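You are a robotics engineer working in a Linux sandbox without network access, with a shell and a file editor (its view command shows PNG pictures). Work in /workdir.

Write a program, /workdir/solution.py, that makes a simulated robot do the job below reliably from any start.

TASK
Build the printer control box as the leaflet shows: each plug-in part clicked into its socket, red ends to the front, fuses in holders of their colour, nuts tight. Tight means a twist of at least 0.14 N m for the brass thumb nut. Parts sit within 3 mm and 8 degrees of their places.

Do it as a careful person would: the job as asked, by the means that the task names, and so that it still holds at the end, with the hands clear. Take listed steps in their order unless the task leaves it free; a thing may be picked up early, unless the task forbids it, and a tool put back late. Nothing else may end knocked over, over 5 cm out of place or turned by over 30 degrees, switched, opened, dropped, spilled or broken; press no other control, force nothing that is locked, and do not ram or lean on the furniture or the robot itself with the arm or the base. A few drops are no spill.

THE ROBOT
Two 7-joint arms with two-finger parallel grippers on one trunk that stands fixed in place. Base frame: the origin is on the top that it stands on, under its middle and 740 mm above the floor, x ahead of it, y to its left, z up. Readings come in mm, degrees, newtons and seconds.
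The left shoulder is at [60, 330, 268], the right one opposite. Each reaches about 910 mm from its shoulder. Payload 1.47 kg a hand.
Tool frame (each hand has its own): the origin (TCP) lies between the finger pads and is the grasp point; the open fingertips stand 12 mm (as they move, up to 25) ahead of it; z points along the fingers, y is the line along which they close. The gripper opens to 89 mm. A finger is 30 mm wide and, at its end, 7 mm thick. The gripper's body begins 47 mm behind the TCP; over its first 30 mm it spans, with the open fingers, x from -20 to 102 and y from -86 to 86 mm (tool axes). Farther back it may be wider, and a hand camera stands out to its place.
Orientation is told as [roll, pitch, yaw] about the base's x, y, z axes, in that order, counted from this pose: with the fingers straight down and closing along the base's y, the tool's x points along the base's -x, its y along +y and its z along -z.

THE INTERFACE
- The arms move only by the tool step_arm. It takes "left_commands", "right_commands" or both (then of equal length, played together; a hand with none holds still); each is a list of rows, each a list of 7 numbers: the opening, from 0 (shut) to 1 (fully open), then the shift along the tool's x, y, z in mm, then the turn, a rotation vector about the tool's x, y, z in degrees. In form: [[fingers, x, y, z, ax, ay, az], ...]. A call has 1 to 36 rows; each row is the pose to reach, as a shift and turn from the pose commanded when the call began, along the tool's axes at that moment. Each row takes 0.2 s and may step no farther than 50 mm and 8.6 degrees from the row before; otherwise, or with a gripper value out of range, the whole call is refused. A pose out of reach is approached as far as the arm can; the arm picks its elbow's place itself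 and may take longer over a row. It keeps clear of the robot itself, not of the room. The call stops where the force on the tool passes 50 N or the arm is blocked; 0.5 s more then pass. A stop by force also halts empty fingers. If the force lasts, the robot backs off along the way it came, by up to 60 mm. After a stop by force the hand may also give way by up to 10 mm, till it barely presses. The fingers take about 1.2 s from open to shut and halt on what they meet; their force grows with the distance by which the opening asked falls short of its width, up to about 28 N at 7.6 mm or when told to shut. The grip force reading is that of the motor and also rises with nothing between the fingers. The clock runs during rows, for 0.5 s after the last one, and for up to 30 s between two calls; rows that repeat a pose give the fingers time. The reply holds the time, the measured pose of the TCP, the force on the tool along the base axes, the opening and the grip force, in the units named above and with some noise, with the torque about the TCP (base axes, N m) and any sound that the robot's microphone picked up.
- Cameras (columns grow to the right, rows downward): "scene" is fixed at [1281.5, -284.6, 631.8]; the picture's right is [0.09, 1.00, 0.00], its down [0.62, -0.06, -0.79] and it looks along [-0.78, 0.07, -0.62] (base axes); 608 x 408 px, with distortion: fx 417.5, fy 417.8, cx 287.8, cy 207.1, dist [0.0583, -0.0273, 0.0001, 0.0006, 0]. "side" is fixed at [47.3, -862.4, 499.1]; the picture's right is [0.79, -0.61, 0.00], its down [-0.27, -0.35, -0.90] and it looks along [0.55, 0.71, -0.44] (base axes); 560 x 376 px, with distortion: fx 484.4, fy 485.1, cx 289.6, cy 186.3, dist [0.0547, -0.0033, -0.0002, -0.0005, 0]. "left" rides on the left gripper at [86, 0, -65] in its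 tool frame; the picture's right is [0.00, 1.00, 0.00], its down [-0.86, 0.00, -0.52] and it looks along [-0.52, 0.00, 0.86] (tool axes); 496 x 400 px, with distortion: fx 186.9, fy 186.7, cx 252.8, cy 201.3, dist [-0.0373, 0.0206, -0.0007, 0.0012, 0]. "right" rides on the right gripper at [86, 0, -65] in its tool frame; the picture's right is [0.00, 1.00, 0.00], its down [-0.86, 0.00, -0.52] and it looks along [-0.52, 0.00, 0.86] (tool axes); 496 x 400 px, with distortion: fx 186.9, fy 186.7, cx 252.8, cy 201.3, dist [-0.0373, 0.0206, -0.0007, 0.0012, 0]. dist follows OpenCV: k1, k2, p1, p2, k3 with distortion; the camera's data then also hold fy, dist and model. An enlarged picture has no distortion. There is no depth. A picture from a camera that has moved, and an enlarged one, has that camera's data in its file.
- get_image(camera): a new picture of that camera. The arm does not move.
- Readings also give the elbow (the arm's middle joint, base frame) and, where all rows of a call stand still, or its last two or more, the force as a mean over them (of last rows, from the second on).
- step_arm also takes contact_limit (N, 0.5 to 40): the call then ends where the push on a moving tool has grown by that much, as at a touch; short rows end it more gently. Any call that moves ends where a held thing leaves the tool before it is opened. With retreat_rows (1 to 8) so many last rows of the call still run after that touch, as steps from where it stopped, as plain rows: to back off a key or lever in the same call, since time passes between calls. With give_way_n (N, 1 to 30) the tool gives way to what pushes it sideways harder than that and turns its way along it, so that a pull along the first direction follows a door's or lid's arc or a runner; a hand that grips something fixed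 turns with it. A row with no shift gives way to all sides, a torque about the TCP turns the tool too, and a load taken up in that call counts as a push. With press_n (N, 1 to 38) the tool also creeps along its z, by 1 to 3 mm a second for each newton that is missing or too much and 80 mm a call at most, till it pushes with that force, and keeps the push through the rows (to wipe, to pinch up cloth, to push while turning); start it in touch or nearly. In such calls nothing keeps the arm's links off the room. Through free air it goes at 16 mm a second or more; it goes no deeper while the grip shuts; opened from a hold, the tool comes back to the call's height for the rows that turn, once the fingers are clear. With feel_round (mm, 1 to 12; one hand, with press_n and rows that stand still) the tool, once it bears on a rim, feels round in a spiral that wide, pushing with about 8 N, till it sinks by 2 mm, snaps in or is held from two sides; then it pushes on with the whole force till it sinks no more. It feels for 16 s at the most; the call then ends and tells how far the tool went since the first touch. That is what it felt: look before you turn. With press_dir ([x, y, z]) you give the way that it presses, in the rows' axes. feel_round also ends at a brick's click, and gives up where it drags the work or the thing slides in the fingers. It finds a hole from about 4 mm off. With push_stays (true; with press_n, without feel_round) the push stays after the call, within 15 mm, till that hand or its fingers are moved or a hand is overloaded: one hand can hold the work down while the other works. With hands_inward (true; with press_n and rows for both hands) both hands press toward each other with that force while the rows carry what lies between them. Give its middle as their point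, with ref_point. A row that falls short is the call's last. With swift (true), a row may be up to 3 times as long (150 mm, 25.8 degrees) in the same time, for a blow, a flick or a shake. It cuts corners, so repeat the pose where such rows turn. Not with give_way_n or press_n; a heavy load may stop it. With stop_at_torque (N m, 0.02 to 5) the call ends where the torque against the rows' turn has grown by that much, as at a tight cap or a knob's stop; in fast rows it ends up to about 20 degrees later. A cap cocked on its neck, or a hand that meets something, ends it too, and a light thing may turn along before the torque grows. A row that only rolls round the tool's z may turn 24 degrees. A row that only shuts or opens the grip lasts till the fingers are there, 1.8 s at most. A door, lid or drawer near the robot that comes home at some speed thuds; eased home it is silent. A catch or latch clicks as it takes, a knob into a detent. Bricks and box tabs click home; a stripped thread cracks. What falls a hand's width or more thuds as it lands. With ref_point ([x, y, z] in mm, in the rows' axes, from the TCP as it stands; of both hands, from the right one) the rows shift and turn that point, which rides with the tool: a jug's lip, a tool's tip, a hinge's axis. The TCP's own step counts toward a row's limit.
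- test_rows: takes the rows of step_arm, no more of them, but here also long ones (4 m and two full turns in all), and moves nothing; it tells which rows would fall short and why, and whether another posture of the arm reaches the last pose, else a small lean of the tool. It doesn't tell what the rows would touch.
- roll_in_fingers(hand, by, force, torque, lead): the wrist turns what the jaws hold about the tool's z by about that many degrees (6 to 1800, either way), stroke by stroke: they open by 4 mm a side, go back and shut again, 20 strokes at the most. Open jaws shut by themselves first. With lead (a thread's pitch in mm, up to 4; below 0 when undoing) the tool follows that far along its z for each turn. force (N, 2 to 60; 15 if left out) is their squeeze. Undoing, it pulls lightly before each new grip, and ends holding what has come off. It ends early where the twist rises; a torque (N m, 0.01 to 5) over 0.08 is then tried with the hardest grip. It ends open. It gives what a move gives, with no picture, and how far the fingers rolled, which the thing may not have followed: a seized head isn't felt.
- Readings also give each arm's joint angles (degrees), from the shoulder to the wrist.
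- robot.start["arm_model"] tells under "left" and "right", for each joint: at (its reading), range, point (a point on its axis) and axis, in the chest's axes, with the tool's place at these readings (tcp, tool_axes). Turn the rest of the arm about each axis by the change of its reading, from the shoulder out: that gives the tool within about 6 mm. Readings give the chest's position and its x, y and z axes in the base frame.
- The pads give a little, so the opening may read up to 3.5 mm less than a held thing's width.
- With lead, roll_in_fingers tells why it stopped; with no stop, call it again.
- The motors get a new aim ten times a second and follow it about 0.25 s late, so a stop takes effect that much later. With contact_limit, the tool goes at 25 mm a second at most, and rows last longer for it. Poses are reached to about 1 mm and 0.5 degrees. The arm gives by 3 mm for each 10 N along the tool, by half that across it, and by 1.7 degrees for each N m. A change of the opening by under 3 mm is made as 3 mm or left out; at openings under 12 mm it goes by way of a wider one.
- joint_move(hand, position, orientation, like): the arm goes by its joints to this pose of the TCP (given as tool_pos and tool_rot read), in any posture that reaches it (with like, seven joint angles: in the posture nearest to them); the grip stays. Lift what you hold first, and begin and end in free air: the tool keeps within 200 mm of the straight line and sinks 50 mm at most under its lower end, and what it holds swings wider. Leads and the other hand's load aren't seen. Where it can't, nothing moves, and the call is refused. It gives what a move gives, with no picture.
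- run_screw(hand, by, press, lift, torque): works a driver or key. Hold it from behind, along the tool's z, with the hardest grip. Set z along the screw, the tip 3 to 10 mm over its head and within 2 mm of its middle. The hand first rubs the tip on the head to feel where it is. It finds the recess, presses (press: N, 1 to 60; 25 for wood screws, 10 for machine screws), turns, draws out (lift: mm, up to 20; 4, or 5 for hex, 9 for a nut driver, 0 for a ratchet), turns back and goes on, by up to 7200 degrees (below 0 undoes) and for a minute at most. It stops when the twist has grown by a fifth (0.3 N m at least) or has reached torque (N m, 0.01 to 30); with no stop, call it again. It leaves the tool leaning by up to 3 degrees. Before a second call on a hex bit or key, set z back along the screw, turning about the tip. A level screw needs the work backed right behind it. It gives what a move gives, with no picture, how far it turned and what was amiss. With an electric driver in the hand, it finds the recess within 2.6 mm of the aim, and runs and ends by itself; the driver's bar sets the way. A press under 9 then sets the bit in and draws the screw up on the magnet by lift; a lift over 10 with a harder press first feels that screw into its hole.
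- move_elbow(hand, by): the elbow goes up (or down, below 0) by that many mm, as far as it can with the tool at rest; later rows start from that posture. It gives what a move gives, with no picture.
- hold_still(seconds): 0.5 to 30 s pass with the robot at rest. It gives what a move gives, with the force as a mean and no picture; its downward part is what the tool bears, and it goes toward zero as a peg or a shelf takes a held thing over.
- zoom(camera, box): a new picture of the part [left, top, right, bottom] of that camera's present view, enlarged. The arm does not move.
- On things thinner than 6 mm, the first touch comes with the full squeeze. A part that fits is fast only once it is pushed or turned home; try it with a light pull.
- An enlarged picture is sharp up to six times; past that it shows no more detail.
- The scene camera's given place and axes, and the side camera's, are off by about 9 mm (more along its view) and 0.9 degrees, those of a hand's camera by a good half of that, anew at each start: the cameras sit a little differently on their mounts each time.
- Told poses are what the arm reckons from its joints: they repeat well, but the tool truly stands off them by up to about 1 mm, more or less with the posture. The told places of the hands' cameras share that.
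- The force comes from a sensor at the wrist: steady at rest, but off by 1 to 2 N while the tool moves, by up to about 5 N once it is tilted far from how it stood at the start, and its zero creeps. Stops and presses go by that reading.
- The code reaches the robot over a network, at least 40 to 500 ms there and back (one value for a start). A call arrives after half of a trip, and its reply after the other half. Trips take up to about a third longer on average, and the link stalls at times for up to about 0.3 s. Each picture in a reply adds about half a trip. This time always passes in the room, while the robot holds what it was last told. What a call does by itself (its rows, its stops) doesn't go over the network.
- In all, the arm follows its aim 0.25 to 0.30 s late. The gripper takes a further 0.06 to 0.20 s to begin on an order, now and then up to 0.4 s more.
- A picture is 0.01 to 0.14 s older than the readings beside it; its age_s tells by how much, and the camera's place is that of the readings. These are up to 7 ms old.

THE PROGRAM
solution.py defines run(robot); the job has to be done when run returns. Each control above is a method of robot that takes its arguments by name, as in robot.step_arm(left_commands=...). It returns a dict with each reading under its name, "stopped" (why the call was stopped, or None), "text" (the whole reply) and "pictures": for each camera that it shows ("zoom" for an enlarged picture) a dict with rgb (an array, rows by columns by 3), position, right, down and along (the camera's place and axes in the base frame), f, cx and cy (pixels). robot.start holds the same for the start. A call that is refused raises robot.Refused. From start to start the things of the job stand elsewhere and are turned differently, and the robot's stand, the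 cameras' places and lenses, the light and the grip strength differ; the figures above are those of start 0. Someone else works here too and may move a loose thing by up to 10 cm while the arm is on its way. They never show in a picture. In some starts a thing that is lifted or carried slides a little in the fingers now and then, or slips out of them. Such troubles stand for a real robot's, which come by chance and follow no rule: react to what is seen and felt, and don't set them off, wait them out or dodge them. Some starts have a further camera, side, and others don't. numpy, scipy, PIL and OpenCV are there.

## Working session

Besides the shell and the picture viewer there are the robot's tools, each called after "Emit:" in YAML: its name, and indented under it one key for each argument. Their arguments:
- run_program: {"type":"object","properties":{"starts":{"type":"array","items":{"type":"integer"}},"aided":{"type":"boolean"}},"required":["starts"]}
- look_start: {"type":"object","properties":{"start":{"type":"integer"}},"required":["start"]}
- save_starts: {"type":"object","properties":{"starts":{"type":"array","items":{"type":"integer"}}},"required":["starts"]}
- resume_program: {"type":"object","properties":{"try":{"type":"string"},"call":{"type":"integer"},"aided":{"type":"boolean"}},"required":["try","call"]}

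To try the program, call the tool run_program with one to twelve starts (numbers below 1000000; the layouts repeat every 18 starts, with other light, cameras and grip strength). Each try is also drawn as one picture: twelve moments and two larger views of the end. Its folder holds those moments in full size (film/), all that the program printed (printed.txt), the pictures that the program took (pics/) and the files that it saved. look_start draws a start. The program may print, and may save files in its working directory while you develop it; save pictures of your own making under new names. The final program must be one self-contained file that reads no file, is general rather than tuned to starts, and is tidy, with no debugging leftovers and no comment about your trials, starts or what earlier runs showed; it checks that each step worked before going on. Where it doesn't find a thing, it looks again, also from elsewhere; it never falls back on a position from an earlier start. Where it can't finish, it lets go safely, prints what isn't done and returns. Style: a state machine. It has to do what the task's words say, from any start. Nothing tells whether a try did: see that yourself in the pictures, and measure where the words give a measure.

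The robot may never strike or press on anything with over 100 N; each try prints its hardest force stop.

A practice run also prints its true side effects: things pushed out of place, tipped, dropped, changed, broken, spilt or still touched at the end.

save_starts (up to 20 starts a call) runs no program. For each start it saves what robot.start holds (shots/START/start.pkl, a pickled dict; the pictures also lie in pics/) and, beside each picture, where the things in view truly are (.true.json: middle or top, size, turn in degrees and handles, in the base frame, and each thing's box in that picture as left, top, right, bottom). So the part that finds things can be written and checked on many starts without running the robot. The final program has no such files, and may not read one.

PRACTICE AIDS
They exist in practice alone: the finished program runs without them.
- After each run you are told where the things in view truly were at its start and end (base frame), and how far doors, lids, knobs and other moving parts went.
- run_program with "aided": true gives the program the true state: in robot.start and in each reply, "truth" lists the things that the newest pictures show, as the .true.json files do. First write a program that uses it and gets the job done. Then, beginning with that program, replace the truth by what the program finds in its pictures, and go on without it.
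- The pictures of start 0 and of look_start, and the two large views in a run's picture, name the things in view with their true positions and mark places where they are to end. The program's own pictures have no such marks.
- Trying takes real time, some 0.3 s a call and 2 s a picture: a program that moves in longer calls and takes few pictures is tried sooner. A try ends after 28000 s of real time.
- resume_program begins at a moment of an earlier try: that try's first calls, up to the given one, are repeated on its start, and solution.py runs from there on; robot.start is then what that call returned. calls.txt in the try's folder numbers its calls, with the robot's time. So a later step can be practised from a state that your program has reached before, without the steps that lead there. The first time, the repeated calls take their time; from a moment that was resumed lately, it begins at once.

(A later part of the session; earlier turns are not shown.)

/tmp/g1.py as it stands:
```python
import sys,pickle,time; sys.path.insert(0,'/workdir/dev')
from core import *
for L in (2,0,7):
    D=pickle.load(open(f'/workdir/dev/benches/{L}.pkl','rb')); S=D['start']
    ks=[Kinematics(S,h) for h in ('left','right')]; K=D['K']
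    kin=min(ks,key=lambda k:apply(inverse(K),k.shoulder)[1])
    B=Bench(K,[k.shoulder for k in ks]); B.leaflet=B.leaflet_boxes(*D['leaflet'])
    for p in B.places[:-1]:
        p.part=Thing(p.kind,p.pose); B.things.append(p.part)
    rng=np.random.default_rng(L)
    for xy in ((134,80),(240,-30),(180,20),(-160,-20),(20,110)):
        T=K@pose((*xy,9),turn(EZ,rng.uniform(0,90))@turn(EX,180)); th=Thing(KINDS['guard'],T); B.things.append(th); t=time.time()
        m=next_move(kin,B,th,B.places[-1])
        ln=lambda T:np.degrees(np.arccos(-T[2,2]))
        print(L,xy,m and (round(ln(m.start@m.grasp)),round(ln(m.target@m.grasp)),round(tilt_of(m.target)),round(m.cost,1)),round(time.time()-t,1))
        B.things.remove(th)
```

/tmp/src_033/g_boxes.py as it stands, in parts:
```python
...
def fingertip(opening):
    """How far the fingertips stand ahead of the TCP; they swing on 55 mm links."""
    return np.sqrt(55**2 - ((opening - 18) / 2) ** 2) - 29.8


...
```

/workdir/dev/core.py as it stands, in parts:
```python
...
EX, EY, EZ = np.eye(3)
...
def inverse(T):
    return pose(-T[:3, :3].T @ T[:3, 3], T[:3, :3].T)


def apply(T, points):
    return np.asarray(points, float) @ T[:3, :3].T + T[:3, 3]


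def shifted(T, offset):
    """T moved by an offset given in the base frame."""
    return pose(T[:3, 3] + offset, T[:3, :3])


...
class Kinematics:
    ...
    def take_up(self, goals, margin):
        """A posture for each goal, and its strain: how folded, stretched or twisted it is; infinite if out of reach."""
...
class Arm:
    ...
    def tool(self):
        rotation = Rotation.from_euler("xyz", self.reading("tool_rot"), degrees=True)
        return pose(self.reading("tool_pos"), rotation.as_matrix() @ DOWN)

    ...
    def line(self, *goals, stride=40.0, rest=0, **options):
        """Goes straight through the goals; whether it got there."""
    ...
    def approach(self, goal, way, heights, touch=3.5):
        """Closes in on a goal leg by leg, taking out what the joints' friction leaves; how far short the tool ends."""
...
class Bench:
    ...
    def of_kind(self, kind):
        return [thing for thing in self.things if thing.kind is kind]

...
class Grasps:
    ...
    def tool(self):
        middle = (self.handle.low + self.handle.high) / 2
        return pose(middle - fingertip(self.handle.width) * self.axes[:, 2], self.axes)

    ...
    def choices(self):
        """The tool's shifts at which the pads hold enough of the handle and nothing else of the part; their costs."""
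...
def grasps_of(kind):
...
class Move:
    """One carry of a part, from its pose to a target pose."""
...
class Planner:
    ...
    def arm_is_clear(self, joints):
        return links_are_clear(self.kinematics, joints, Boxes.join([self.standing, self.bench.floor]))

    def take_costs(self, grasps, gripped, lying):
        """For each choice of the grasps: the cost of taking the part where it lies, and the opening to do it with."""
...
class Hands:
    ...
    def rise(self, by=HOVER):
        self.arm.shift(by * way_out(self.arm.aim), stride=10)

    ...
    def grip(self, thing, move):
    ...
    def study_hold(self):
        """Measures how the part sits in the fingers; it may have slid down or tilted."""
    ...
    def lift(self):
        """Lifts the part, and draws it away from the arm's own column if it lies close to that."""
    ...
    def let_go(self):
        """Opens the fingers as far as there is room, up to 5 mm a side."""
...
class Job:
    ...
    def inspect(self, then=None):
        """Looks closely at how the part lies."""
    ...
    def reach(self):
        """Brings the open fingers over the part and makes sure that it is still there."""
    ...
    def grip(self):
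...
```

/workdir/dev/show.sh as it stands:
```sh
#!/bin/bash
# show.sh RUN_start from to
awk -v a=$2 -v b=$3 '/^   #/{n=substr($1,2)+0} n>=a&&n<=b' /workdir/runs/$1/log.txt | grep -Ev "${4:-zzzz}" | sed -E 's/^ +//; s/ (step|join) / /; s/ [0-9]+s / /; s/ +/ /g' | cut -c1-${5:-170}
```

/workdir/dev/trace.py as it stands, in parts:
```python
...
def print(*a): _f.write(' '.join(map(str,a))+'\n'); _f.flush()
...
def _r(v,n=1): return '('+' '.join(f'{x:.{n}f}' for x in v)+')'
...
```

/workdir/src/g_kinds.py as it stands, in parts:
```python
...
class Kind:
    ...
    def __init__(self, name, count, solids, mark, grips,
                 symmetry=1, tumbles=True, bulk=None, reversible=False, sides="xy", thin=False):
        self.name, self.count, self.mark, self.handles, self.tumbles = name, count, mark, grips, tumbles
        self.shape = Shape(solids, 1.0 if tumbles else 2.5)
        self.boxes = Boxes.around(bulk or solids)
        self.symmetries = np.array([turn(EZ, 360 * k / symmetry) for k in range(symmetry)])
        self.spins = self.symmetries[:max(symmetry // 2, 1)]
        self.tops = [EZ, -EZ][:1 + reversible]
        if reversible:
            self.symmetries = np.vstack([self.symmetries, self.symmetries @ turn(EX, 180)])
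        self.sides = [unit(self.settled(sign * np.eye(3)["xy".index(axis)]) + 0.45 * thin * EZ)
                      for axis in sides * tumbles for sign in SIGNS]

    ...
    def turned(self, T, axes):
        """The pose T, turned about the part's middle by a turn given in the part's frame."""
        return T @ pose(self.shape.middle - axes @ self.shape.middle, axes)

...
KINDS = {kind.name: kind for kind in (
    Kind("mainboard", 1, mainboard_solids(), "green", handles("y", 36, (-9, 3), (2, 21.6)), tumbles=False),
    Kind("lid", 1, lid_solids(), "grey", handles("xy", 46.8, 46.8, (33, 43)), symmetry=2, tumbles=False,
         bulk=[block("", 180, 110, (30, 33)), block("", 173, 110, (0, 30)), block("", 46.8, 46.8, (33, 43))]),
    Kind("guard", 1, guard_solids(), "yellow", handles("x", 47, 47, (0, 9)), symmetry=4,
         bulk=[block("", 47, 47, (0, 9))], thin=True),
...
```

```bash
cd /workdir && sed -i 's/np.arccos(-T\[2,2\])/np.arccos(min(1,-T[2,2]))/' /tmp/g1.py && sed -i 's/^for L in (2,0,7):/G=KINDS["guard"]; G.sides=[unit(s*(1,1,0)\/np.hypot(*s[:2])+float(sys.argv[1])*EZ) for s in G.sides]\nfor L in (2,0,7):/' /tmp/g1.py && (OMP_NUM_THREADS=1 python3 /tmp/g1.py 0 > /tmp/a.txt & OMP_NUM_THREADS=1 python3 /tmp/g1.py 0.33 > /tmp/b.txt; wait; paste /tmp/a.txt /tmp/b.txt); dev/show.sh 035_start722 640 680 "pic" 150
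```

```text
2 (134, 80) (35, 55, 90, np.float64(7.7)) 2.6	2 (134, 80) (35, 73, 72, np.float64(10.5)) 4.5
2 (240, -30) (35, 55, 90, np.float64(7.5)) 3.6	2 (240, -30) (35, 73, 72, np.float64(10.3)) 6.0
2 (180, 20) (35, 55, 90, np.float64(7.4)) 5.5	2 (180, 20) (35, 73, 72, np.float64(10.2)) 4.9
2 (-160, -20) (50, 40, 90, np.float64(11.3)) 6.6	2 (-160, -20) (70, 38, 72, np.float64(12.6)) 2.6
2 (20, 110) (30, 60, 90, np.float64(7.5)) 4.1	2 (20, 110) (35, 73, 72, np.float64(10.4)) 4.5
0 (134, 80) (25, 65, 90, np.float64(10.5)) 22.3	0 (134, 80) (0, 0, 180, np.float64(1.0)) 1.7
0 (240, -30) (45, 45, 90, np.float64(7.9)) 25.5	0 (240, -30) (70, 38, 72, np.float64(8.7)) 23.3
0 (180, 20) (45, 45, 90, np.float64(8.0)) 24.5	0 (180, 20) (70, 38, 72, np.float64(8.8)) 21.6
0 (-160, -20) (40, 50, 90, np.float64(10.1)) 21.4	0 (-160, -20) (70, 38, 72, np.float64(13.0)) 13.7
0 (20, 110) (20, 70, 90, np.float64(11.4)) 16.2	0 (20, 110) (0, 0, 180, np.float64(1.0)) 1.6
7 (134, 80) (25, 65, 90, np.float64(7.5)) 7.6	7 (134, 80) (35, 73, 72, np.float64(10.5)) 3.3
7 (240, -30) (40, 50, 90, np.float64(7.4)) 8.4	7 (240, -30) (65, 43, 72, np.float64(8.8)) 4.4
7 (180, 20) (25, 65, 90, np.float64(7.4)) 8.8	7 (180, 20) (0, 0, 180, np.float64(1.0)) 1.4
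7 (-160, -20) (30, 60, 90, np.float64(8.2)) 6.6	7 (-160, -20) (60, 48, 72, np.float64(12.9)) 5.4
7 (20, 110) (30, 60, 90, np.float64(7.7)) 5.8	7 (20, 110) (35, 73, 72, np.float64(11.1)) 5.0
#640 carry/travel c8 (221.8 115.8 61.0) F(-0.2 0.0 -0.2) w46.8 
study_hold 0.78 d(tool)(-0.0 0.0 0.0)(-0.0 0.0 0.0) w46.8
#642 set_down/approach c2.5 (221.9 115.5 38.9) F(-0.2 -0.5 0.0) w46.8 
#643 set_down/approach c2.5 (221.4 115.6 36.6) F(-0.1 0.0 0.5) w46.8 TOUCH4
#644 let_go/set_opening (222.4 116.2 36.6) F(0.1 -0.2 0.0) w56.8 
#645 set_down/rise (222.3 115.8 68.4) F(-0.6 -0.2 -0.3) w56.8 
#646 go_to_any/travel (222.0 116.0 94.2) F(0.0 -0.1 0.1) w56.8 
#647 travel/swing_to (245.3 139.4 94.3) F(0.3 -0.3 -0.1) w56.8 
#648 go_to_any/set_opening (245.2 139.6 94.3) F(0.2 -0.5 0.0) w88.8 
#650 travel/swing_to (237.7 123.6 94.5) F(-0.1 -0.4 0.4) w88.8 
#652 travel/swing_to (250.2 129.7 94.9) F(-0.2 -0.5 0.6) w88.8 
#654 travel/swing_to (233.7 135.7 94.7) F(0.3 -0.6 0.1) w88.8 
inspect 0.89 (256.5 144.0 9.0) t180 y129
plan w47 open57 40/50 c8.2 -> (238.6 129.3 23.5) t90 y129
#656 reach/set_opening (233.6 135.8 94.9) F(0.1 -0.6 0.1) w56.8 
#657 travel/swing_to (262.2 148.6 60.9) F(0.3 -0.8 0.4) w56.8 
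refind True 0.57 d(-0.2 -0.9 -0.1)(0.7 0.1 0.4) (255.9 143.3 9.1) t179 y129
#659 grip/approach c3.5 (261.7 148.0 38.0) F(-0.2 -0.8 0.8) w56.8 
#660 grip/approach c3.5 (261.7 147.9 32.3) F(0.1 -0.8 0.3) w56.8 
#661 grip/approach c3.5 (261.7 148.3 26.8) F(-0.3 -0.8 1.0) w56.8 TOUCH6
#662 grip/grip (261.9 148.2 28.8) F(0.1 -0.9 0.5) w56.8 
#663 grip/set_opening (262.0 148.2 28.8) F(0.1 -0.7 0.6) w46.8 
#664 grip/lift (261.3 147.4 35.0) F(0.0 -0.6 0.2) w46.8 
#665 grip/lift (261.7 147.9 67.5) F(0.0 -0.8 0.6) w46.8 
study_hold 0.74 d(tool)(5.2 0.2 1.7)(-0.0 14.1 0.0) w46.8
#667 carry/travel (261.5 147.8 92.1) F(0.0 -0.5 0.3) w46.8 
#668 travel/swing_to (220.8 115.4 92.4) F(-0.3 -0.5 -0.1) w46.8 
#669 carry/travel c8 (221.2 115.2 60.3) F(-0.3 -0.2 0.1) w46.8 
study_hold 0.79 d(tool)(0.0 -0.0 -0.0)(-0.0 -0.0 0.0) w46.8
#671 set_down/approach c2.5 (221.1 115.1 37.5) F(-0.3 0.0 -0.3) w46.8 
#672 set_down/approach c2.5 (221.1 115.0 36.5) F(-0.2 -0.2 0.2) w46.8 TOUCH3
#673 let_go/set_opening (221.2 115.0 36.5) F(-0.4 -0.4 0.0) w56.8 
#674 set_down/rise (221.4 115.3 68.6) F(-0.3 -0.2 -0.4) w56.8 
#675 go_to_any/travel (220.7 114.9 95.1) F(-0.1 -0.7 -0.4) w56.8 
#676 travel/swing_to (246.0 140.0 95.1) F(0.1 -0.5 -0.1) w56.8 
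#677 go_to_any/set_opening (246.0 139.8 95.1) F(0.1 -0.6 -0.2) w88.8 
#679 travel/swing_to (238.0 123.9 95.1) F(0.0 -0.5 0.4) w88.8 
```

```bash
cd /workdir && cat dev/resume.py; ls runs/035_start722/snap; sed -n 595,603p runs/035_start722/calls.txt
```

```text
import sys,zlib,base64; sys.path.insert(0,'/workdir/dev'); import build
run,call=sys.argv[1:3]
open('/tmp/snap.py','w').write(f"SNAP_CALL={call}\nSNAP={base64.b64encode(zlib.compress(open(f'/workdir/runs/{run}/snap/{call}.pkl','rb').read()))!r}\n")
build.build('z','/workdir/solution.py',['/workdir/dev/trace.py','/tmp/snap.py']+sys.argv[3:])
1087.pkl
119.pkl
155.pkl
203.pkl
236.pkl
282.pkl
327.pkl
372.pkl
400.pkl
451.pkl
529.pkl
599.pkl
69.pkl
903.pkl
993.pkl
595 914.3 s zoom
596 914.4 s zoom
597 914.5 s zoom
598 914.5 s zoom
599 914.6 s zoom
600 923.0 s joint_move
601 923.1 s zoom
602 927.1 s joint_move
603 927.2 s zoom
```

```bash
cd /workdir && sed -i 's/0.45 \* thin/0.33 * thin/' src/g_kinds.py && cat > /tmp/exp.py <<'E'
def experiment(job):
    st=job.find_box
    while st!=job.choose: st=st()
    B=job.bench; job.place=B.places[-1]; job.thing=th=B.of_kind(KINDS['guard'])[0]
    for want,dx in ((15,0),(-15,0),(30,0),(-30,0),(30,6),(30,-6),(45,0),(-40,0),(60,0),(70,0)):
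      try:
        job.inspect()
        P=Planner(job.arm.kinematics,B,th); best=None
        for g in grasps_of(th.kind):
            for spin in th.kind.spins:
                T=th.kind.turned(th.pose,spin); tool=T@g.tool
                if abs(np.degrees(np.arcsin(tool[2,0]))-want)>2.6 or tool[2,2]>0 or not len(g.choices[0]): continue
                q,s=P.kinematics.take_up(tool[None],9.0); c,o=P.take_costs(g,T,th.pose)
                if not c.min()<np.inf or not s[0]<np.inf or not P.arm_is_clear(q[0]): continue
                x=g.choices[0]@g.axes[:,0]; c=c+np.abs(x-x[c.argmin()]-dx)*3
                if best is None or c.min()+s[0]<best.cost: best=Move(T,T,shifted(g.tool,g.choices[0][c.argmin()]),47,o[c.argmin()],c.min()+s[0],(q[0],q[0]))
        print('WANT',want,dx,best and _r(apply(inverse(best.grasp),th.kind.shape.middle)),fingertip(47))
        if not best: continue
        job.move=best; job.reach(); job.hands.grip(th,best); job.hands.study_hold(); job.hands.lift()
        job.arm.line(shifted(best.target@job.hands.grasp,25*EZ)); job.hands.study_hold()
        job.arm.approach(best.target@job.hands.grasp,EZ,(3,-6),2.5); job.hands.let_go(); job.hands.rise()
      except Setback as e: print('SETBACK',e)
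E
python3 dev/build.py dev/trace.py /tmp/exp.py; cat src/g_boxes.py | sed -n 60,102p
```

```text
# ----------------------------------------------------------------------------
# The hand's and the arm's bulk
# ----------------------------------------------------------------------------
FULL_OPENING = 89.0
PAD_HALF_WIDTH = 15.0
CAMERA_MOUNT = pose([86, 0, -65], np.array([[0, 1, 0], [-0.856, 0, -0.517], [-0.517, 0, 0.856]]).T)


def fingertip(opening):
    """How far the fingertips stand ahead of the TCP; they swing on 55 mm links."""
    return np.sqrt(55**2 - ((opening - 18) / 2) ** 2) - 29.8


@lru_cache(256)
def hand_boxes(opening, shut_to=None, spare=0.0):
    """The hand in its own frame, with the room that the shutting fingers sweep, and room to spare behind them."""
    shut_to = opening if shut_to is None else shut_to
    tip, inner, outer = max(fingertip(opening), fingertip(shut_to)), shut_to / 2, opening / 2
    solids = [block("", 46, 110, (-77, -44)), block("", 82, 136, (-150, -74)), block("", (20, 104), 60, (-130, -52)),
              block("", (60, 120), 60, (-115, -72)), block("", 96, 96, (-295, -150))]
    finger = ((2 * PAD_HALF_WIDTH, 7.2, (tip - 3, tip)), (32, 8.2, (tip - 17, tip - 3)), (32, 11, (tip - 42, tip - 17)),
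              (20, 18, (tip - 42, tip - 27)), (34, 35, (tip - 62, tip - 42)), (34, 43, (-95, tip - 58)))
    for sign, (width, thickness, zs) in itertools.product(SIGNS, finger):
        solids.append(block("", width, sorted((sign * inner, sign * (outer + thickness))), zs))
    boxes = Boxes.around(solids)
    return boxes.grown(spare * ramp(tip - boxes.centres[:, 2:], 35, 85))


def link_boxes(points):
    """The elbow, the forearm and the wrist, from the arm's joint points."""
    sets, wrist_end = [], points[4] + (points[6] - points[4]) / 3
    for a, b, radius in ((points[2], points[3], 70), (points[3], points[4], 52), (points[4], wrist_end, 50)):
        bar = Boxes.around([block("", 2 * radius, 2 * radius, (-radius, np.linalg.norm(b - a) + radius))])
        sets.append(bar.at(pose(a, swing(EZ, b - a))))
    return Boxes.join(sets)


def links_are_clear(kinematics, joints, obstacles):
    """The links are round, so the corners of their boxes may overlap an obstacle a little."""
    return link_boxes(kinematics.chain(joints)[0][0]).clearance(obstacles, enough=1.0)[0] > -15
```

Emit:
run_program:
  starts: [720]
  aided: true

```text
start 720: the program ran to its end; ended at 406 s after 255 calls; force stops 0; side effects: none; picture: runs/036_start720/film.png
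truly, at the start (base frame, mm): green mainboard middle [332.0, -96.0, 31.0], turned -2.0 degrees; cable grommet middle [464.0, -117.0, 23.0], turned 2.0 degrees; cable grommet middle [496.0, -316.0, 23.0], turned 134.0 degrees; control box lid middle [782.0, -116.0, 33.0], turned -2.0 degrees; stepper driver middle [198.0, -90.0, 19.0], turned 69.0 degrees; stepper driver middle [262.0, -249.0, 19.0], turned 11.0 degrees; stepper driver middle [260.0, -345.0, 7.0], turned 137.0 degrees; stepper driver middle [562.0, -306.0, 19.0], turned 90.0 degrees; stepper driver middle [390.0, -199.0, 23.0], turned -2.0 degrees; terminal block middle [175.0, -200.0, 18.0], turned -14.0 degrees; terminal block middle [353.0, -320.0, 18.0], turned -44.0 degrees; terminal block middle [360.0, -201.0, 18.0], turned 61.0 degrees; red fuse middle [665.0, -281.0, 22.0], turned -2.0 degrees; yellow fuse middle [715.0, -283.0, 22.0], turned -2.0 degrees; wifi module middle [748.0, -332.0, 20.0], turned 45.0 degrees; blue relay middle [914.0, -277.0, 9.0], turned -97.0 degrees
truly, at the end (base frame, mm): green mainboard middle [332.0, -96.0, 31.0], turned -2.0 degrees; cable grommet middle [464.0, -117.0, 23.0], turned 2.0 degrees; cable grommet middle [496.0, -316.0, 23.0], turned 134.0 degrees; control box lid middle [782.0, -116.0, 33.0], turned -2.0 degrees; stepper driver middle [198.0, -90.0, 19.0], turned 69.0 degrees; stepper driver middle [262.0, -249.0, 19.0], turned 11.0 degrees; stepper driver middle [260.0, -345.0, 7.0], turned 137.0 degrees; stepper driver middle [562.0, -306.0, 19.0], turned 90.0 degrees; stepper driver middle [390.0, -199.0, 23.0], turned -2.0 degrees; terminal block middle [175.0, -200.0, 18.0], turned -14.0 degrees; terminal block middle [353.0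, -320.0, 18.0], turned -44.0 degrees; terminal block middle [360.0, -201.0, 18.0], turned 61.0 degrees; red fuse middle [665.0, -281.0, 22.0], turned -2.0 degrees; yellow fuse middle [715.0, -283.0, 22.0], turned -2.0 degrees; wifi module middle [748.0, -332.0, 20.0], turned 45.0 degrees; blue relay middle [914.0, -277.0, 9.0], turned -97.0 degrees
```

```bash
cd /workdir && grep -v "^   #\|^   pic" runs/036_start720/log.txt | cut -c1-150 | tail -70
```

```text
  set_up (526.4 -212.8 8.0) y-2.00 C(0.0 0.0 0.0)(0.0 0.0 0.0)
  set_up (532.4 -211.3 13.7) y-2.97 C(-1.0 3.9 2.3)(-0.5 -0.3 -0.1)
  set_up (532.2 -210.8 12.1) y-2.73 C(-2.4 3.2 2.8)(-0.6 0.0 -0.1)
  discover mai(-206 105)0.55 lid(245 106)1.05 gua(310 -105)0.99 fan(155 0)1.12 nut(94 120)0.90 nut(35 120)0.71 dri(-269 -50)0.80 dri(-340 106)0.79 rel
  inspect 1.03 (310.5 -105.6 0.6) t0 y26
WANT 15 0 (-4.0 0.0 22.5) 23.25421755148218
  refind True 1.01 d(0.3 0.1 0.1)(-0.1 0.4 -0.0) (310.7 -105.4 0.7) t0 y26
  study_hold 0.52 d(tool)(0.0 -0.1 -0.0)(-0.0 -0.8 0.0) w46.8
  study_hold 0.54 d(tool)(0.1 -0.0 -0.0)(-0.0 0.2 0.0) w46.8
  study_hold 0.54 d(tool)(0.0 -0.0 -0.0)(-0.0 -0.0 0.0) w46.8
  inspect 1.01 (310.5 -105.5 0.8) t0 y-154
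WANT -15 0 (4.0 0.0 22.5) 23.25421755148218
  refind True 0.89 d(0.3 0.1 0.1)(-0.1 0.1 0.1) (310.2 -105.7 0.9) t0 y-154
  study_hold 0.49 d(tool)(0.5 -0.3 0.0)(-0.0 0.2 -0.0) w46.8
  study_hold 0.46 d(tool)(-0.1 -0.0 0.0)(-0.0 0.1 -0.0) w46.8
  study_hold 0.47 d(tool)(-0.0 -0.0 0.0)(-0.0 -0.0 -0.0) w46.8
  inspect 0.94 (310.4 -104.9 0.8) t0 y116
WANT 30 0 (-8.0 0.0 23.2) 23.25421755148218
  refind True 0.95 d(-0.2 -0.6 0.1)(0.2 0.0 -0.0) (311.1 -104.8 0.9) t0 y116
  study_hold 0.57 d(tool)(0.2 -0.1 -0.0)(-0.0 -0.5 0.0) w46.8
  study_hold 0.56 d(tool)(0.0 -0.0 -0.0)(-0.0 0.3 0.0) w46.8
  study_hold 0.57 d(tool)(-0.0 0.0 -0.0)(-0.0 -0.1 0.0) w46.8
  inspect 1.02 (310.5 -104.2 0.9) t0 y26
WANT -30 0 (8.0 0.0 23.2) 23.25421755148218
  refind True 0.86 d(-0.9 -0.7 -0.0)(-0.0 0.0 0.1) (310.0 -105.2 0.8) t0 y26
  study_hold 0.51 d(tool)(0.2 -0.4 0.0)(0.0 0.3 -0.0) w46.8
  study_hold 0.57 d(tool)(1.2 -0.1 -1.3)(0.0 21.9 -0.0) w46.8
  study_hold 0.73 d(tool)(0.1 0.1 0.0)(0.0 0.0 -0.0) w46.8
  inspect 1.01 (315.7 -99.9 0.8) t0 y-154
WANT 30 6 (-14.0 0.0 19.7) 23.25421755148218
  refind True 1.01 d(-0.5 -0.0 0.1)(0.1 -0.2 -0.0) (316.1 -99.7 0.9) t0 y-154
  study_hold 0.56 d(tool)(-0.0 -0.1 -0.1)(-0.1 -0.7 0.0) w46.8
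  study_hold 0.56 d(tool)(0.0 -0.0 -0.0)(-0.1 0.4 0.0) w46.8
  study_hold 0.56 d(tool)(0.0 0.0 -0.0)(-0.0 -0.1 0.0) w46.8
  inspect 1.00 (315.6 -99.1 0.8) t0 y-64
WANT 30 -6 (-2.0 0.0 26.7) 23.25421755148218
  refind True 1.04 d(0.2 -0.1 0.1)(-0.2 -0.1 -0.3) (315.7 -99.4 0.9) t0 y-64
  study_hold 0.56 d(tool)(0.3 -0.0 0.1)(-0.1 -0.6 0.1) w46.8
  study_hold 0.58 d(tool)(-0.0 -0.0 0.0)(-0.1 0.3 0.1) w46.8
  study_hold 0.60 d(tool)(-0.0 -0.0 0.0)(-0.1 -0.2 0.1) w46.8
  inspect 0.92 (314.9 -98.9 0.6) t0 y116
WANT 45 0 (-10.0 0.0 23.2) 23.25421755148218
  refind True 0.96 d(0.0 -0.5 0.1)(0.0 0.1 -0.2) (315.3 -98.6 0.7) t0 y116
  study_hold 0.55 d(tool)(0.4 -0.1 -0.2)(-0.0 0.1 -0.0) w46.8
  study_hold 0.59 d(tool)(0.1 0.0 -0.1)(-0.0 -0.1 0.0) w46.8
  study_hold 0.60 d(tool)(0.1 -0.0 -0.1)(-0.0 -0.0 0.0) w46.8
  inspect 1.04 (314.1 -97.8 0.6) t0 y-154
WANT -40 0 None 23.25421755148218
  inspect 0.93 (314.4 -98.0 0.8) t0 y116
WANT 60 0 (-6.0 0.0 31.6) 23.25421755148218
  refind True 0.96 d(-0.5 -0.6 0.1)(-0.2 0.0 -0.3) (315.1 -98.1 1.0) t0 y116
  study_hold 0.52 d(tool)(0.6 0.0 -0.1)(-0.1 0.8 0.1) w46.8
  study_hold 0.59 d(tool)(0.0 -0.0 -0.1)(-0.1 -0.2 0.1) w46.8
  study_hold 0.61 d(tool)(0.1 0.0 -0.1)(-0.1 -0.1 0.0) w46.8
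  inspect 1.05 (313.8 -96.7 0.8) t0 y26
WANT 70 0 None 23.25421755148218
END 405.7 cpu 83.5277853 MB 396
```

```bash
cd /workdir && awk '/WANT -30/{p=1} /WANT 30 6/{p=0} p' runs/036_start720/log.txt | cut -c1-150; cat dev/mp.py | head -40
```

```text
WANT -30 0 (8.0 0.0 23.2) 23.25421755148218
   #139 209s reach/set_opening step  (302.7 -103.1 77.7) F(0.2 0.1 0.0) w56.8 
   #140 212s travel/swing_to join  (306.7 -107.0 60.9) F(0.2 0.1 0.2) w56.8 
   pic 66 refind
  refind True 0.86 d(-0.9 -0.7 -0.0)(-0.0 0.0 0.1) (310.0 -105.2 0.8) t0 y26
   #142 215s grip/approach step c3.5 (305.9 -107.4 38.4) F(0.1 0.0 -0.1) w56.8 
   #143 216s grip/approach step c3.5 (305.6 -107.3 32.4) F(0.2 0.0 0.2) w56.8 
   #144 218s grip/approach step c3.5 (305.7 -107.4 29.0) F(0.4 0.1 0.1) w56.8 
   #145 220s grip/set_opening step  (305.7 -107.4 29.3) F(0.4 0.1 0.3) w46.8 
   pic 67 study_hold
  study_hold 0.51 d(tool)(0.2 -0.4 0.0)(0.0 0.3 -0.0) w46.8
   #147 222s experiment/lift step  (305.5 -107.7 34.8) F(0.1 0.1 0.2) w46.8 
   #148 224s experiment/lift step  (305.8 -107.5 67.2) F(0.3 0.0 0.1) w46.8 
   pic 68 study_hold
  study_hold 0.57 d(tool)(1.2 -0.1 -1.3)(0.0 21.9 -0.0) w46.8
   #150 227s _run_code/experiment step  (300.9 -107.4 51.9) F(0.2 0.0 0.2) w46.8 
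   pic 69 study_hold
  study_hold 0.73 d(tool)(0.1 0.1 0.0)(0.0 0.0 -0.0) w46.8
   #152 230s experiment/approach step c2.5 (300.9 -107.9 33.1) F(0.2 -0.2 0.8) w46.8 TOUCH7
   #153 233s let_go/set_opening step  (300.1 -109.0 32.9) F(0.4 0.0 0.4) w50.8 
   #154 234s experiment/rise step  (299.5 -109.1 63.6) F(0.1 0.1 0.0) w50.8 
   #155 236s travel/swing_to join  (304.1 -107.7 99.0) F(0.4 -0.3 -0.1) w50.8 
   #156 238s go_to_any/set_opening step  (304.1 -107.5 99.2) F(0.1 0.0 0.2) w88.8 
   pic 70 close_views
   #158 244s travel/swing_to join  (299.5 -84.0 116.0) F(0.1 -0.1 0.0) w88.8 
   pic 71 close_views
  inspect 1.01 (315.7 -99.9 0.8) t0 y-154
"""mp.py scale cols RUN:n[r] ...  -> /tmp/o.png"""
from pics import *
sc=float(sys.argv[1]); cache={}; ims=[]
for a in sys.argv[3:]:
    run,ks=a.split(':')
    P=load(run)
    for k in ks.split(','): ims.append(draw(P[int(k.rstrip('r'))],sc,raw=k.endswith('r')))
save(ims,min(int(sys.argv[2]),len(ims)))
```

```bash
cd /workdir && dev/py mp.py 1.0 3 036_start720:67r,68r,69r,67,68,69
```

```text
(no output)
```

View /tmp/o.png

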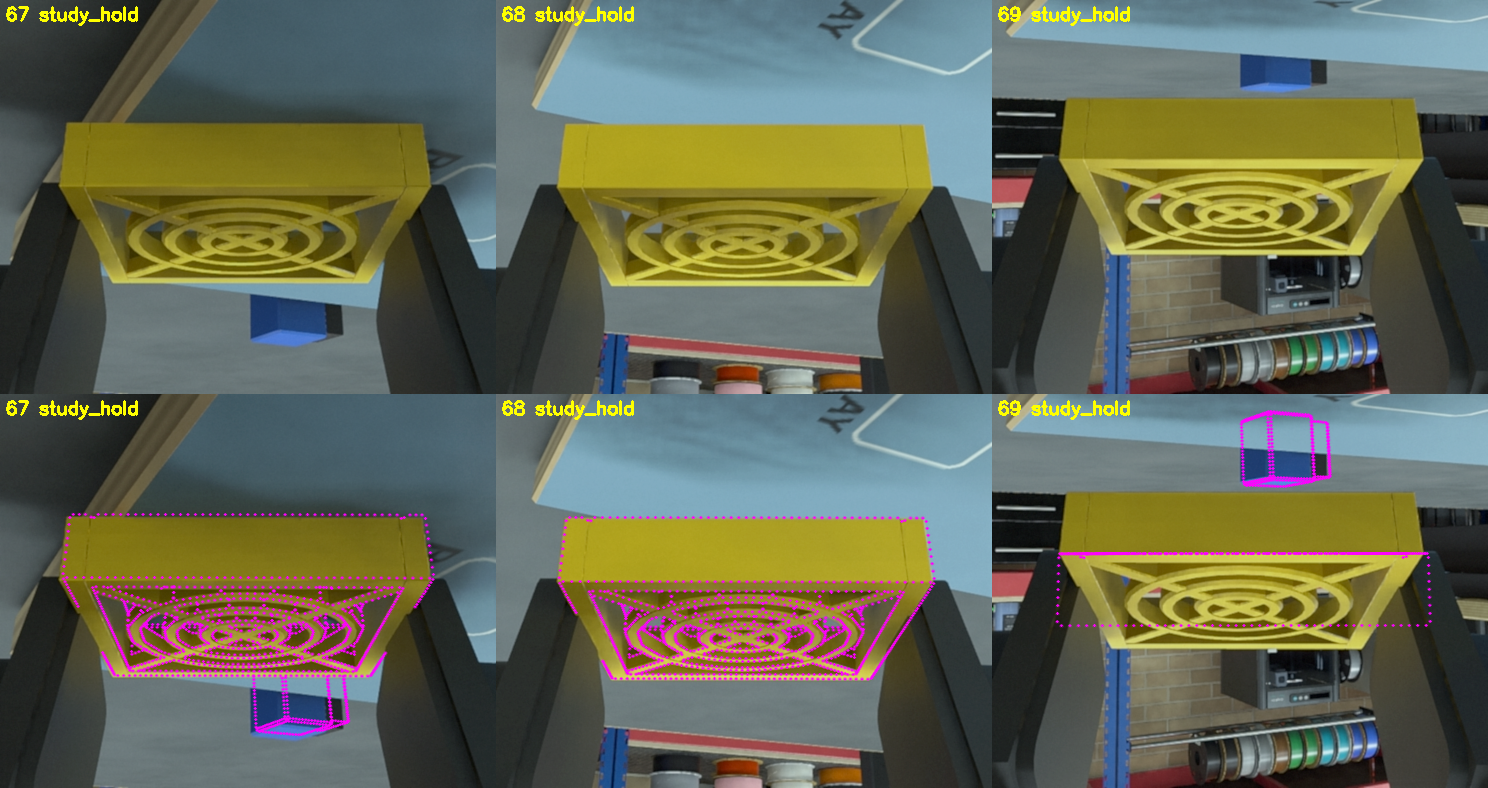

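```bash
cd /workdir && cat src/e_vision.py; sed -n 60,148p src/c_shapes.py
```

```text
# ----------------------------------------------------------------------------
# Pictures, and fitting a shape's edges to them
# ----------------------------------------------------------------------------
def told_pose(picture):
    axes = np.array([picture["right"], picture["down"], picture["along"]]).T
    return pose(picture["position"], Rotation.from_matrix(axes).as_matrix())


class View:
    """An undistorted picture with its camera's pose."""

    def __init__(self, picture, correction=None, tool=None, opening=0.0):
        self.rgb = np.ascontiguousarray(picture["rgb"], dtype=np.uint8)
        if np.any(picture.get("dist", 0)):
            lens = np.array([[picture["f"], 0, picture["cx"]], [0, picture["fy"], picture["cy"]], [0, 0, 1]])
            plain = np.array([[picture["f"], 0, picture["cx"]], [0, picture["f"], picture["cy"]], [0, 0, 1]])
            self.rgb = cv2.undistort(self.rgb, lens, np.array(picture["dist"], float), None, plain)
        self.told, self.tool = told_pose(picture), tool
        self.camera = self.told if correction is None else self.told @ correction
        self.f, self.centre = float(picture["f"]), np.array([picture["cx"], picture["cy"]], float)
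        self.size = np.array(self.rgb.shape[1::-1])
        self.hand = None if tool is None else hand_boxes(opening).at(tool)
        self.screens = self.hand  # boxes that may stand in front of what is looked at

    @property
    def eye(self):
        return self.camera[:3, 3]

    @property
    @lru_cache(4)
    def smooth(self):
        return cv2.GaussianBlur(self.rgb, (0, 0), 0.8)

    @property
    @lru_cache(4)
    def tones(self):
        """The picture, smoothed, with the contrast of dark parts raised."""
        curve = 48.4 * (np.arange(256, dtype=np.float32) / 16 + 0.3) ** 0.6
        return cv2.GaussianBlur(cv2.LUT(self.rgb, curve), (0, 0), 0.7)

    def project(self, points):
        local = (np.asarray(points) - self.eye) @ self.camera[:3, :3]
        return self.centre + self.f * local[..., :2] / np.maximum(local[..., 2:], 1.0)

    def rays(self, pixels):
        flat = (np.asarray(pixels, float) - self.centre) / self.f
        return flat @ self.camera[:3, :2].T + self.camera[:3, 2]

    def on_level(self, pixels, z):
        rays = self.rays(pixels)
        return self.eye + rays * ((z - self.eye[2]) / rays[..., 2:])

    def shows(self, pixels, border=0):
        return np.all((pixels >= border) & (pixels <= self.size - 1 - border), axis=-1)

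    def sees(self, points, border=3):
        seen = self.shows(self.project(points), border)
        return seen if self.screens is None else seen & ~self.screens.hides(points, self.eye)


def sample(image, pixels):
    pixels = pixels.astype(np.float32)
    return cv2.remap(image, pixels[..., 0], pixels[..., 1], cv2.INTER_LINEAR, borderMode=cv2.BORDER_REPLICATE)


def visible_edges(shape, T, view):
    chosen = shape.seen_edges(apply(inverse(T), view.eye))
    return chosen[view.sees(apply(T, shape.edge_points[chosen]))]


@dataclass
class Match:
    """For each edge point: how far off the picture's edge lies, and how that changes with the point."""

    points: np.ndarray
    gaps: np.ndarray
    across: np.ndarray
    slopes: np.ndarray
    strengths: np.ndarray


def match_edges(shape, T, view, chosen, reach, slip=0.0):
    points = apply(T, shape.edge_points[chosen])
    if not len(points):
        return Match(points, np.zeros(0), np.zeros((0, 2)), np.zeros((0, 3)), np.zeros(0))
    pixels = view.project(points)
    along = view.project(points + 0.1 * shape.edge_ways[chosen] @ T[:3, :3].T) - pixels
    along /= np.linalg.norm(along, axis=1, keepdims=True) + 1e-9
    across = along[:, ::-1] * (1, -1)
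    steps = np.arange(-int(2 * reach + 3), int(2 * reach + 3) + 1)
    line = (pixels + slip)[:, None] + steps[None, :, None] * across[:, None]
    before, on, after = (sample(view.tones, line + k * along[:, None]) for k in (-1.5, 0, 1.5))
    profile = (before + on + after) / 3
    rise = np.linalg.norm(profile[:, 2:] - profile[:, :-2], axis=2) / 2
    sideways = np.linalg.norm(after - before, axis=2)[:, 2:-2] / 3
    left, mid, right = rise[:, :-2], rise[:, 1:-1], rise[:, 2:]
    clean = np.maximum(mid - 1.5 * sideways - 0.5, 0) * ((mid >= left) & (mid > right))
    worth = clean / (clean + shape.contrast)
    best = np.argmax(np.sqrt(clean) * worth * np.exp(-0.5 * (steps[2:-2] / reach) ** 2), axis=1)
    pick = np.arange(len(points)), best
    summit = 0.5 * (right[pick] - left[pick]) / (2 * mid[pick] - left[pick] - right[pick] + 1e-6)
    gaps = steps[2:-2][best] + np.clip(summit, -0.5, 0.5)
    local = (points - view.eye) @ view.camera[:3, :3]
    slopes = np.c_[across, -np.sum(across * local[:, :2], 1) / local[:, 2]] * (view.f / local[:, 2:])
    return Match(points, gaps, across, slopes @ view.camera[:3, :3].T, worth[pick])


def pose_rows(match, T):
    """How each gap closes with a nudge of T in its own frame."""
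    return np.hstack([match.slopes @ T[:3, :3], np.cross(match.points - T[:3, 3], match.slopes) @ T[:3, :3]])


def pooled(matches):
    return np.concatenate([match.gaps for match in matches]), np.concatenate([match.strengths for match in matches])


def robust_step(rows, matches, reach, stiffness, pull=0.0):
    """Least squares that sets outliers aside; stiffness and pull are a prior on the step."""
    (gaps, strengths), step = pooled(matches), np.zeros(rows.shape[1])
    for width in (2.5 * reach, 1.5 * reach, max(reach, 1.2)):
        weights = strengths * np.maximum(1 - ((gaps - rows @ step) / width) ** 2, 0) ** 2
        weighted = rows.T * weights
        step = np.linalg.solve(weighted @ rows + stiffness, weighted @ gaps + np.sum(stiffness * pull, 1))
    return step


def edge_score(matches):
    """The share of the edges that the pictures bear out."""
    gaps, strengths = pooled(matches)
    return float(np.sum(strengths * np.exp(-0.5 * gaps**2)) / (len(gaps) + 5))


REACHES = (5, 3, 2, 1.3, 1.3)  # pixels, round by round
FREE = np.diag([0.3, 0.3, 0.3, 30.0, 30.0, 30.0])
LEVEL = np.diag([0.3, 0.3, 0.3, 1e12, 1e12, 30.0])


def doubts(T, frame, shifts, turns):
    """The stiffness of a prior on T, from how far it may be off along and about a frame's axes."""
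    axes = T[:3, :3].T @ frame[:3, :3]
    return block_diag(*(axes @ np.diag(80 / np.square(spread)) @ axes.T for spread in (shifts, np.radians(turns))))


def best_fit(fits):
    return max(fits, key=lambda fit: fit[1])


def fit_edges(shape, T, views, reaches=REACHES, stiffness=FREE, anchor=None):
    """The pose near T at which the shape's edges lie on those of the pictures, and its score.

    Each picture may slip by a few pixels, as the arm knows the camera's place only so well.
    """
    seen_at, slips = None, np.zeros((len(views), 2))
    stiffness = block_diag(stiffness, np.eye(slips.size) * (6.0 if len(views) > 1 else 1e6))
    for reach in reaches:
        if seen_at is None or angle_between(seen_at, T) > 1.5 or distance(seen_at, T) > 1.0:
            seen_at, chosen = T, [visible_edges(shape, T, view) for view in views]
        matches = [match_edges(shape, T, view, c, reach, slip) for view, c, slip in zip(views, chosen, slips)]
        rows = np.hstack([np.vstack([pose_rows(m, T) for m in matches]), block_diag(*[m.across for m in matches])])
        back = np.eye(4) if anchor is None else inverse(T) @ anchor
        pull = np.r_[back[:3, 3], np.radians(turn_vector(back[:3, :3])), -slips.ravel()]
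        step = robust_step(rows, matches, reach, stiffness, pull)
        T, slips = T @ nudge(step), slips + step[6:].reshape(-1, 2)
    return T, edge_score(matches)


    """What a thing looks like: its solids, and points along the edges that can show."""

    def __init__(self, solids, spacing=1.5):
        self.solids = solids
        self.faces = [face_planes(solid.corners) for solid in solids]
        self.planes = np.vstack(self.faces).astype(np.float32)
        self.first_plane = np.cumsum([0] + [len(f) for f in self.faces[:-1]])
        corners = np.vstack([solid.corners for solid in solids])
        self.hull = corners[ConvexHull(corners).vertices]
        self.low, self.high = corners.min(0), corners.max(0)
        self.middle = (self.low + self.high) / 2
        self.radius = np.linalg.norm(self.hull - self.middle, axis=1).max()
        self.stuffs, self.spacing = sorted({solid.stuff for solid in solids}), spacing
        self.contrast = 1.3 if self.stuffs == ["black"] else 4.0  # of an edge that counts as half seen
        self._sample_edges(spacing)
        self._sample_faces(self.radius / 14)

    def inside(self, points):
        """For each point and each solid, whether the point lies in it."""
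        depth = points.astype(np.float32) @ self.planes[:, :3].T + self.planes[:, 3]
        return np.maximum.reduceat(depth, self.first_plane, axis=1) < 0

    def _sample_edges(self, spacing):
        rows = []
        for index, (solid, planes) in enumerate(zip(self.solids, self.faces)):
            on = np.abs(solid.corners @ planes[:, :3].T + planes[:, 3]) < 1e-4
            for f, g in zip(*np.nonzero(np.triu(on.T.astype(int) @ on, 1) == 2)):
                a, b = solid.corners[on[:, f] & on[:, g]]
                length = np.linalg.norm(b - a)
                count = int(length / spacing + 0.7)
                shared = [*((b - a) / length), *planes[f, :3], *planes[g, :3], index]
                rows += [[*(a + (b - a) * (k + 0.5) / count), *shared] for k in range(count)]
        rows = np.array(rows)
        points, first, second = rows[:, :3], rows[:, 6:9], rows[:, 9:12]
        stuffs = np.array([solid.stuff for solid in self.solids])
        alike = stuffs[rows[:, 12].astype(int), None] == stuffs
        bend = np.sum(first * second, 1, keepdims=True)
        over = [self.inside(points + 0.06 * n - 0.12 * (m - bend * n)) for n, m in ((first, second), (second, first))]
        past = [self.inside(points - 0.02 * n + 0.12 * (m - bend * n)) for n, m in ((first, second), (second, first))]
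        covered = self.inside(points + 0.06 * (first + second)).any(1)
        flush = ~covered & ((past[0] & alike).any(1) | (past[1] & alike).any(1))
        keep = ~flush & ~(over[0].any(1) & over[1].any(1))
        self.edge_points, self.edge_ways = points[keep], rows[keep, 3:6]
        self.edge_normals = np.stack([first[keep], second[keep]])
        self.edge_soft = bend[keep, 0] > 0.9

    def _sample_faces(self, spacing):
        points, normals, stuffs = [], [], []
        for solid in self.solids:
            hull = ConvexHull(solid.corners)
            a, b, c = solid.corners[hull.simplices].transpose(1, 0, 2)
            areas = np.linalg.norm(np.cross(b - a, c - a), axis=1) / 2
            chosen = evenly(areas, round(areas.sum() / spacing**2))
            u, v = (np.arange(len(chosen))[:, None] * step % 1 for step in (0.7549, 0.5698))
            points.append(a[chosen] + np.sqrt(u) * ((b - a)[chosen] + v * (c - b)[chosen]))
            normals.append(hull.equations[chosen, :3])
            stuffs += [self.stuffs.index(solid.stuff)] * len(chosen)
        points, normals = np.vstack(points), np.vstack(normals)
        bare = ~self.inside(points + 0.02 * normals).any(1)
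        self.face_points, self.face_normals, self.face_stuffs = points[bare], normals[bare], np.array(stuffs)[bare]
        self.face_area = spacing**2

    def hides(self, points, eye, grow=-0.03):
        """Whether the shape lies between each point and the eye (all in the shape's frame)."""
        start = points.astype(np.float32) @ self.planes[:, :3].T + (self.planes[:, 3] - np.float32(grow))
        end = self.planes[:, :3] @ eye.astype(np.float32) + (self.planes[:, 3] - np.float32(grow))
        with np.errstate(divide="ignore", invalid="ignore"):
            crossing = start / (start - end)
        entering = start >= end
        enter = np.maximum.reduceat(np.where(entering, crossing, 0), self.first_plane, axis=1)
        leave = np.minimum.reduceat(np.where(entering, 1, crossing), self.first_plane, axis=1)
        return (np.maximum(enter, 0) < np.minimum(leave, 1)).any(1)

    def seen_faces(self, eye):
        """The face points that an eye sees, and the area that each stands for."""
        sight = eye - self.face_points
        facing = np.sum(self.face_normals * sight, 1) / np.linalg.norm(sight, axis=1)
        chosen = np.nonzero(facing > 0)[0]
        chosen = chosen[~self.hides(self.face_points[chosen], eye, -0.01)]
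        return chosen, facing[chosen] * self.face_area

    def seen_edges(self, eye):
        sight = eye - self.edge_points
        sight /= np.linalg.norm(sight, axis=1, keepdims=True)
        facing = np.sum(self.edge_normals * sight, 2) > 0
        chosen = np.nonzero(np.where(self.edge_soft, facing[0] != facing[1], facing.any(0)))[0]
        return chosen[~self.hides(self.edge_points[chosen], eye)]
```

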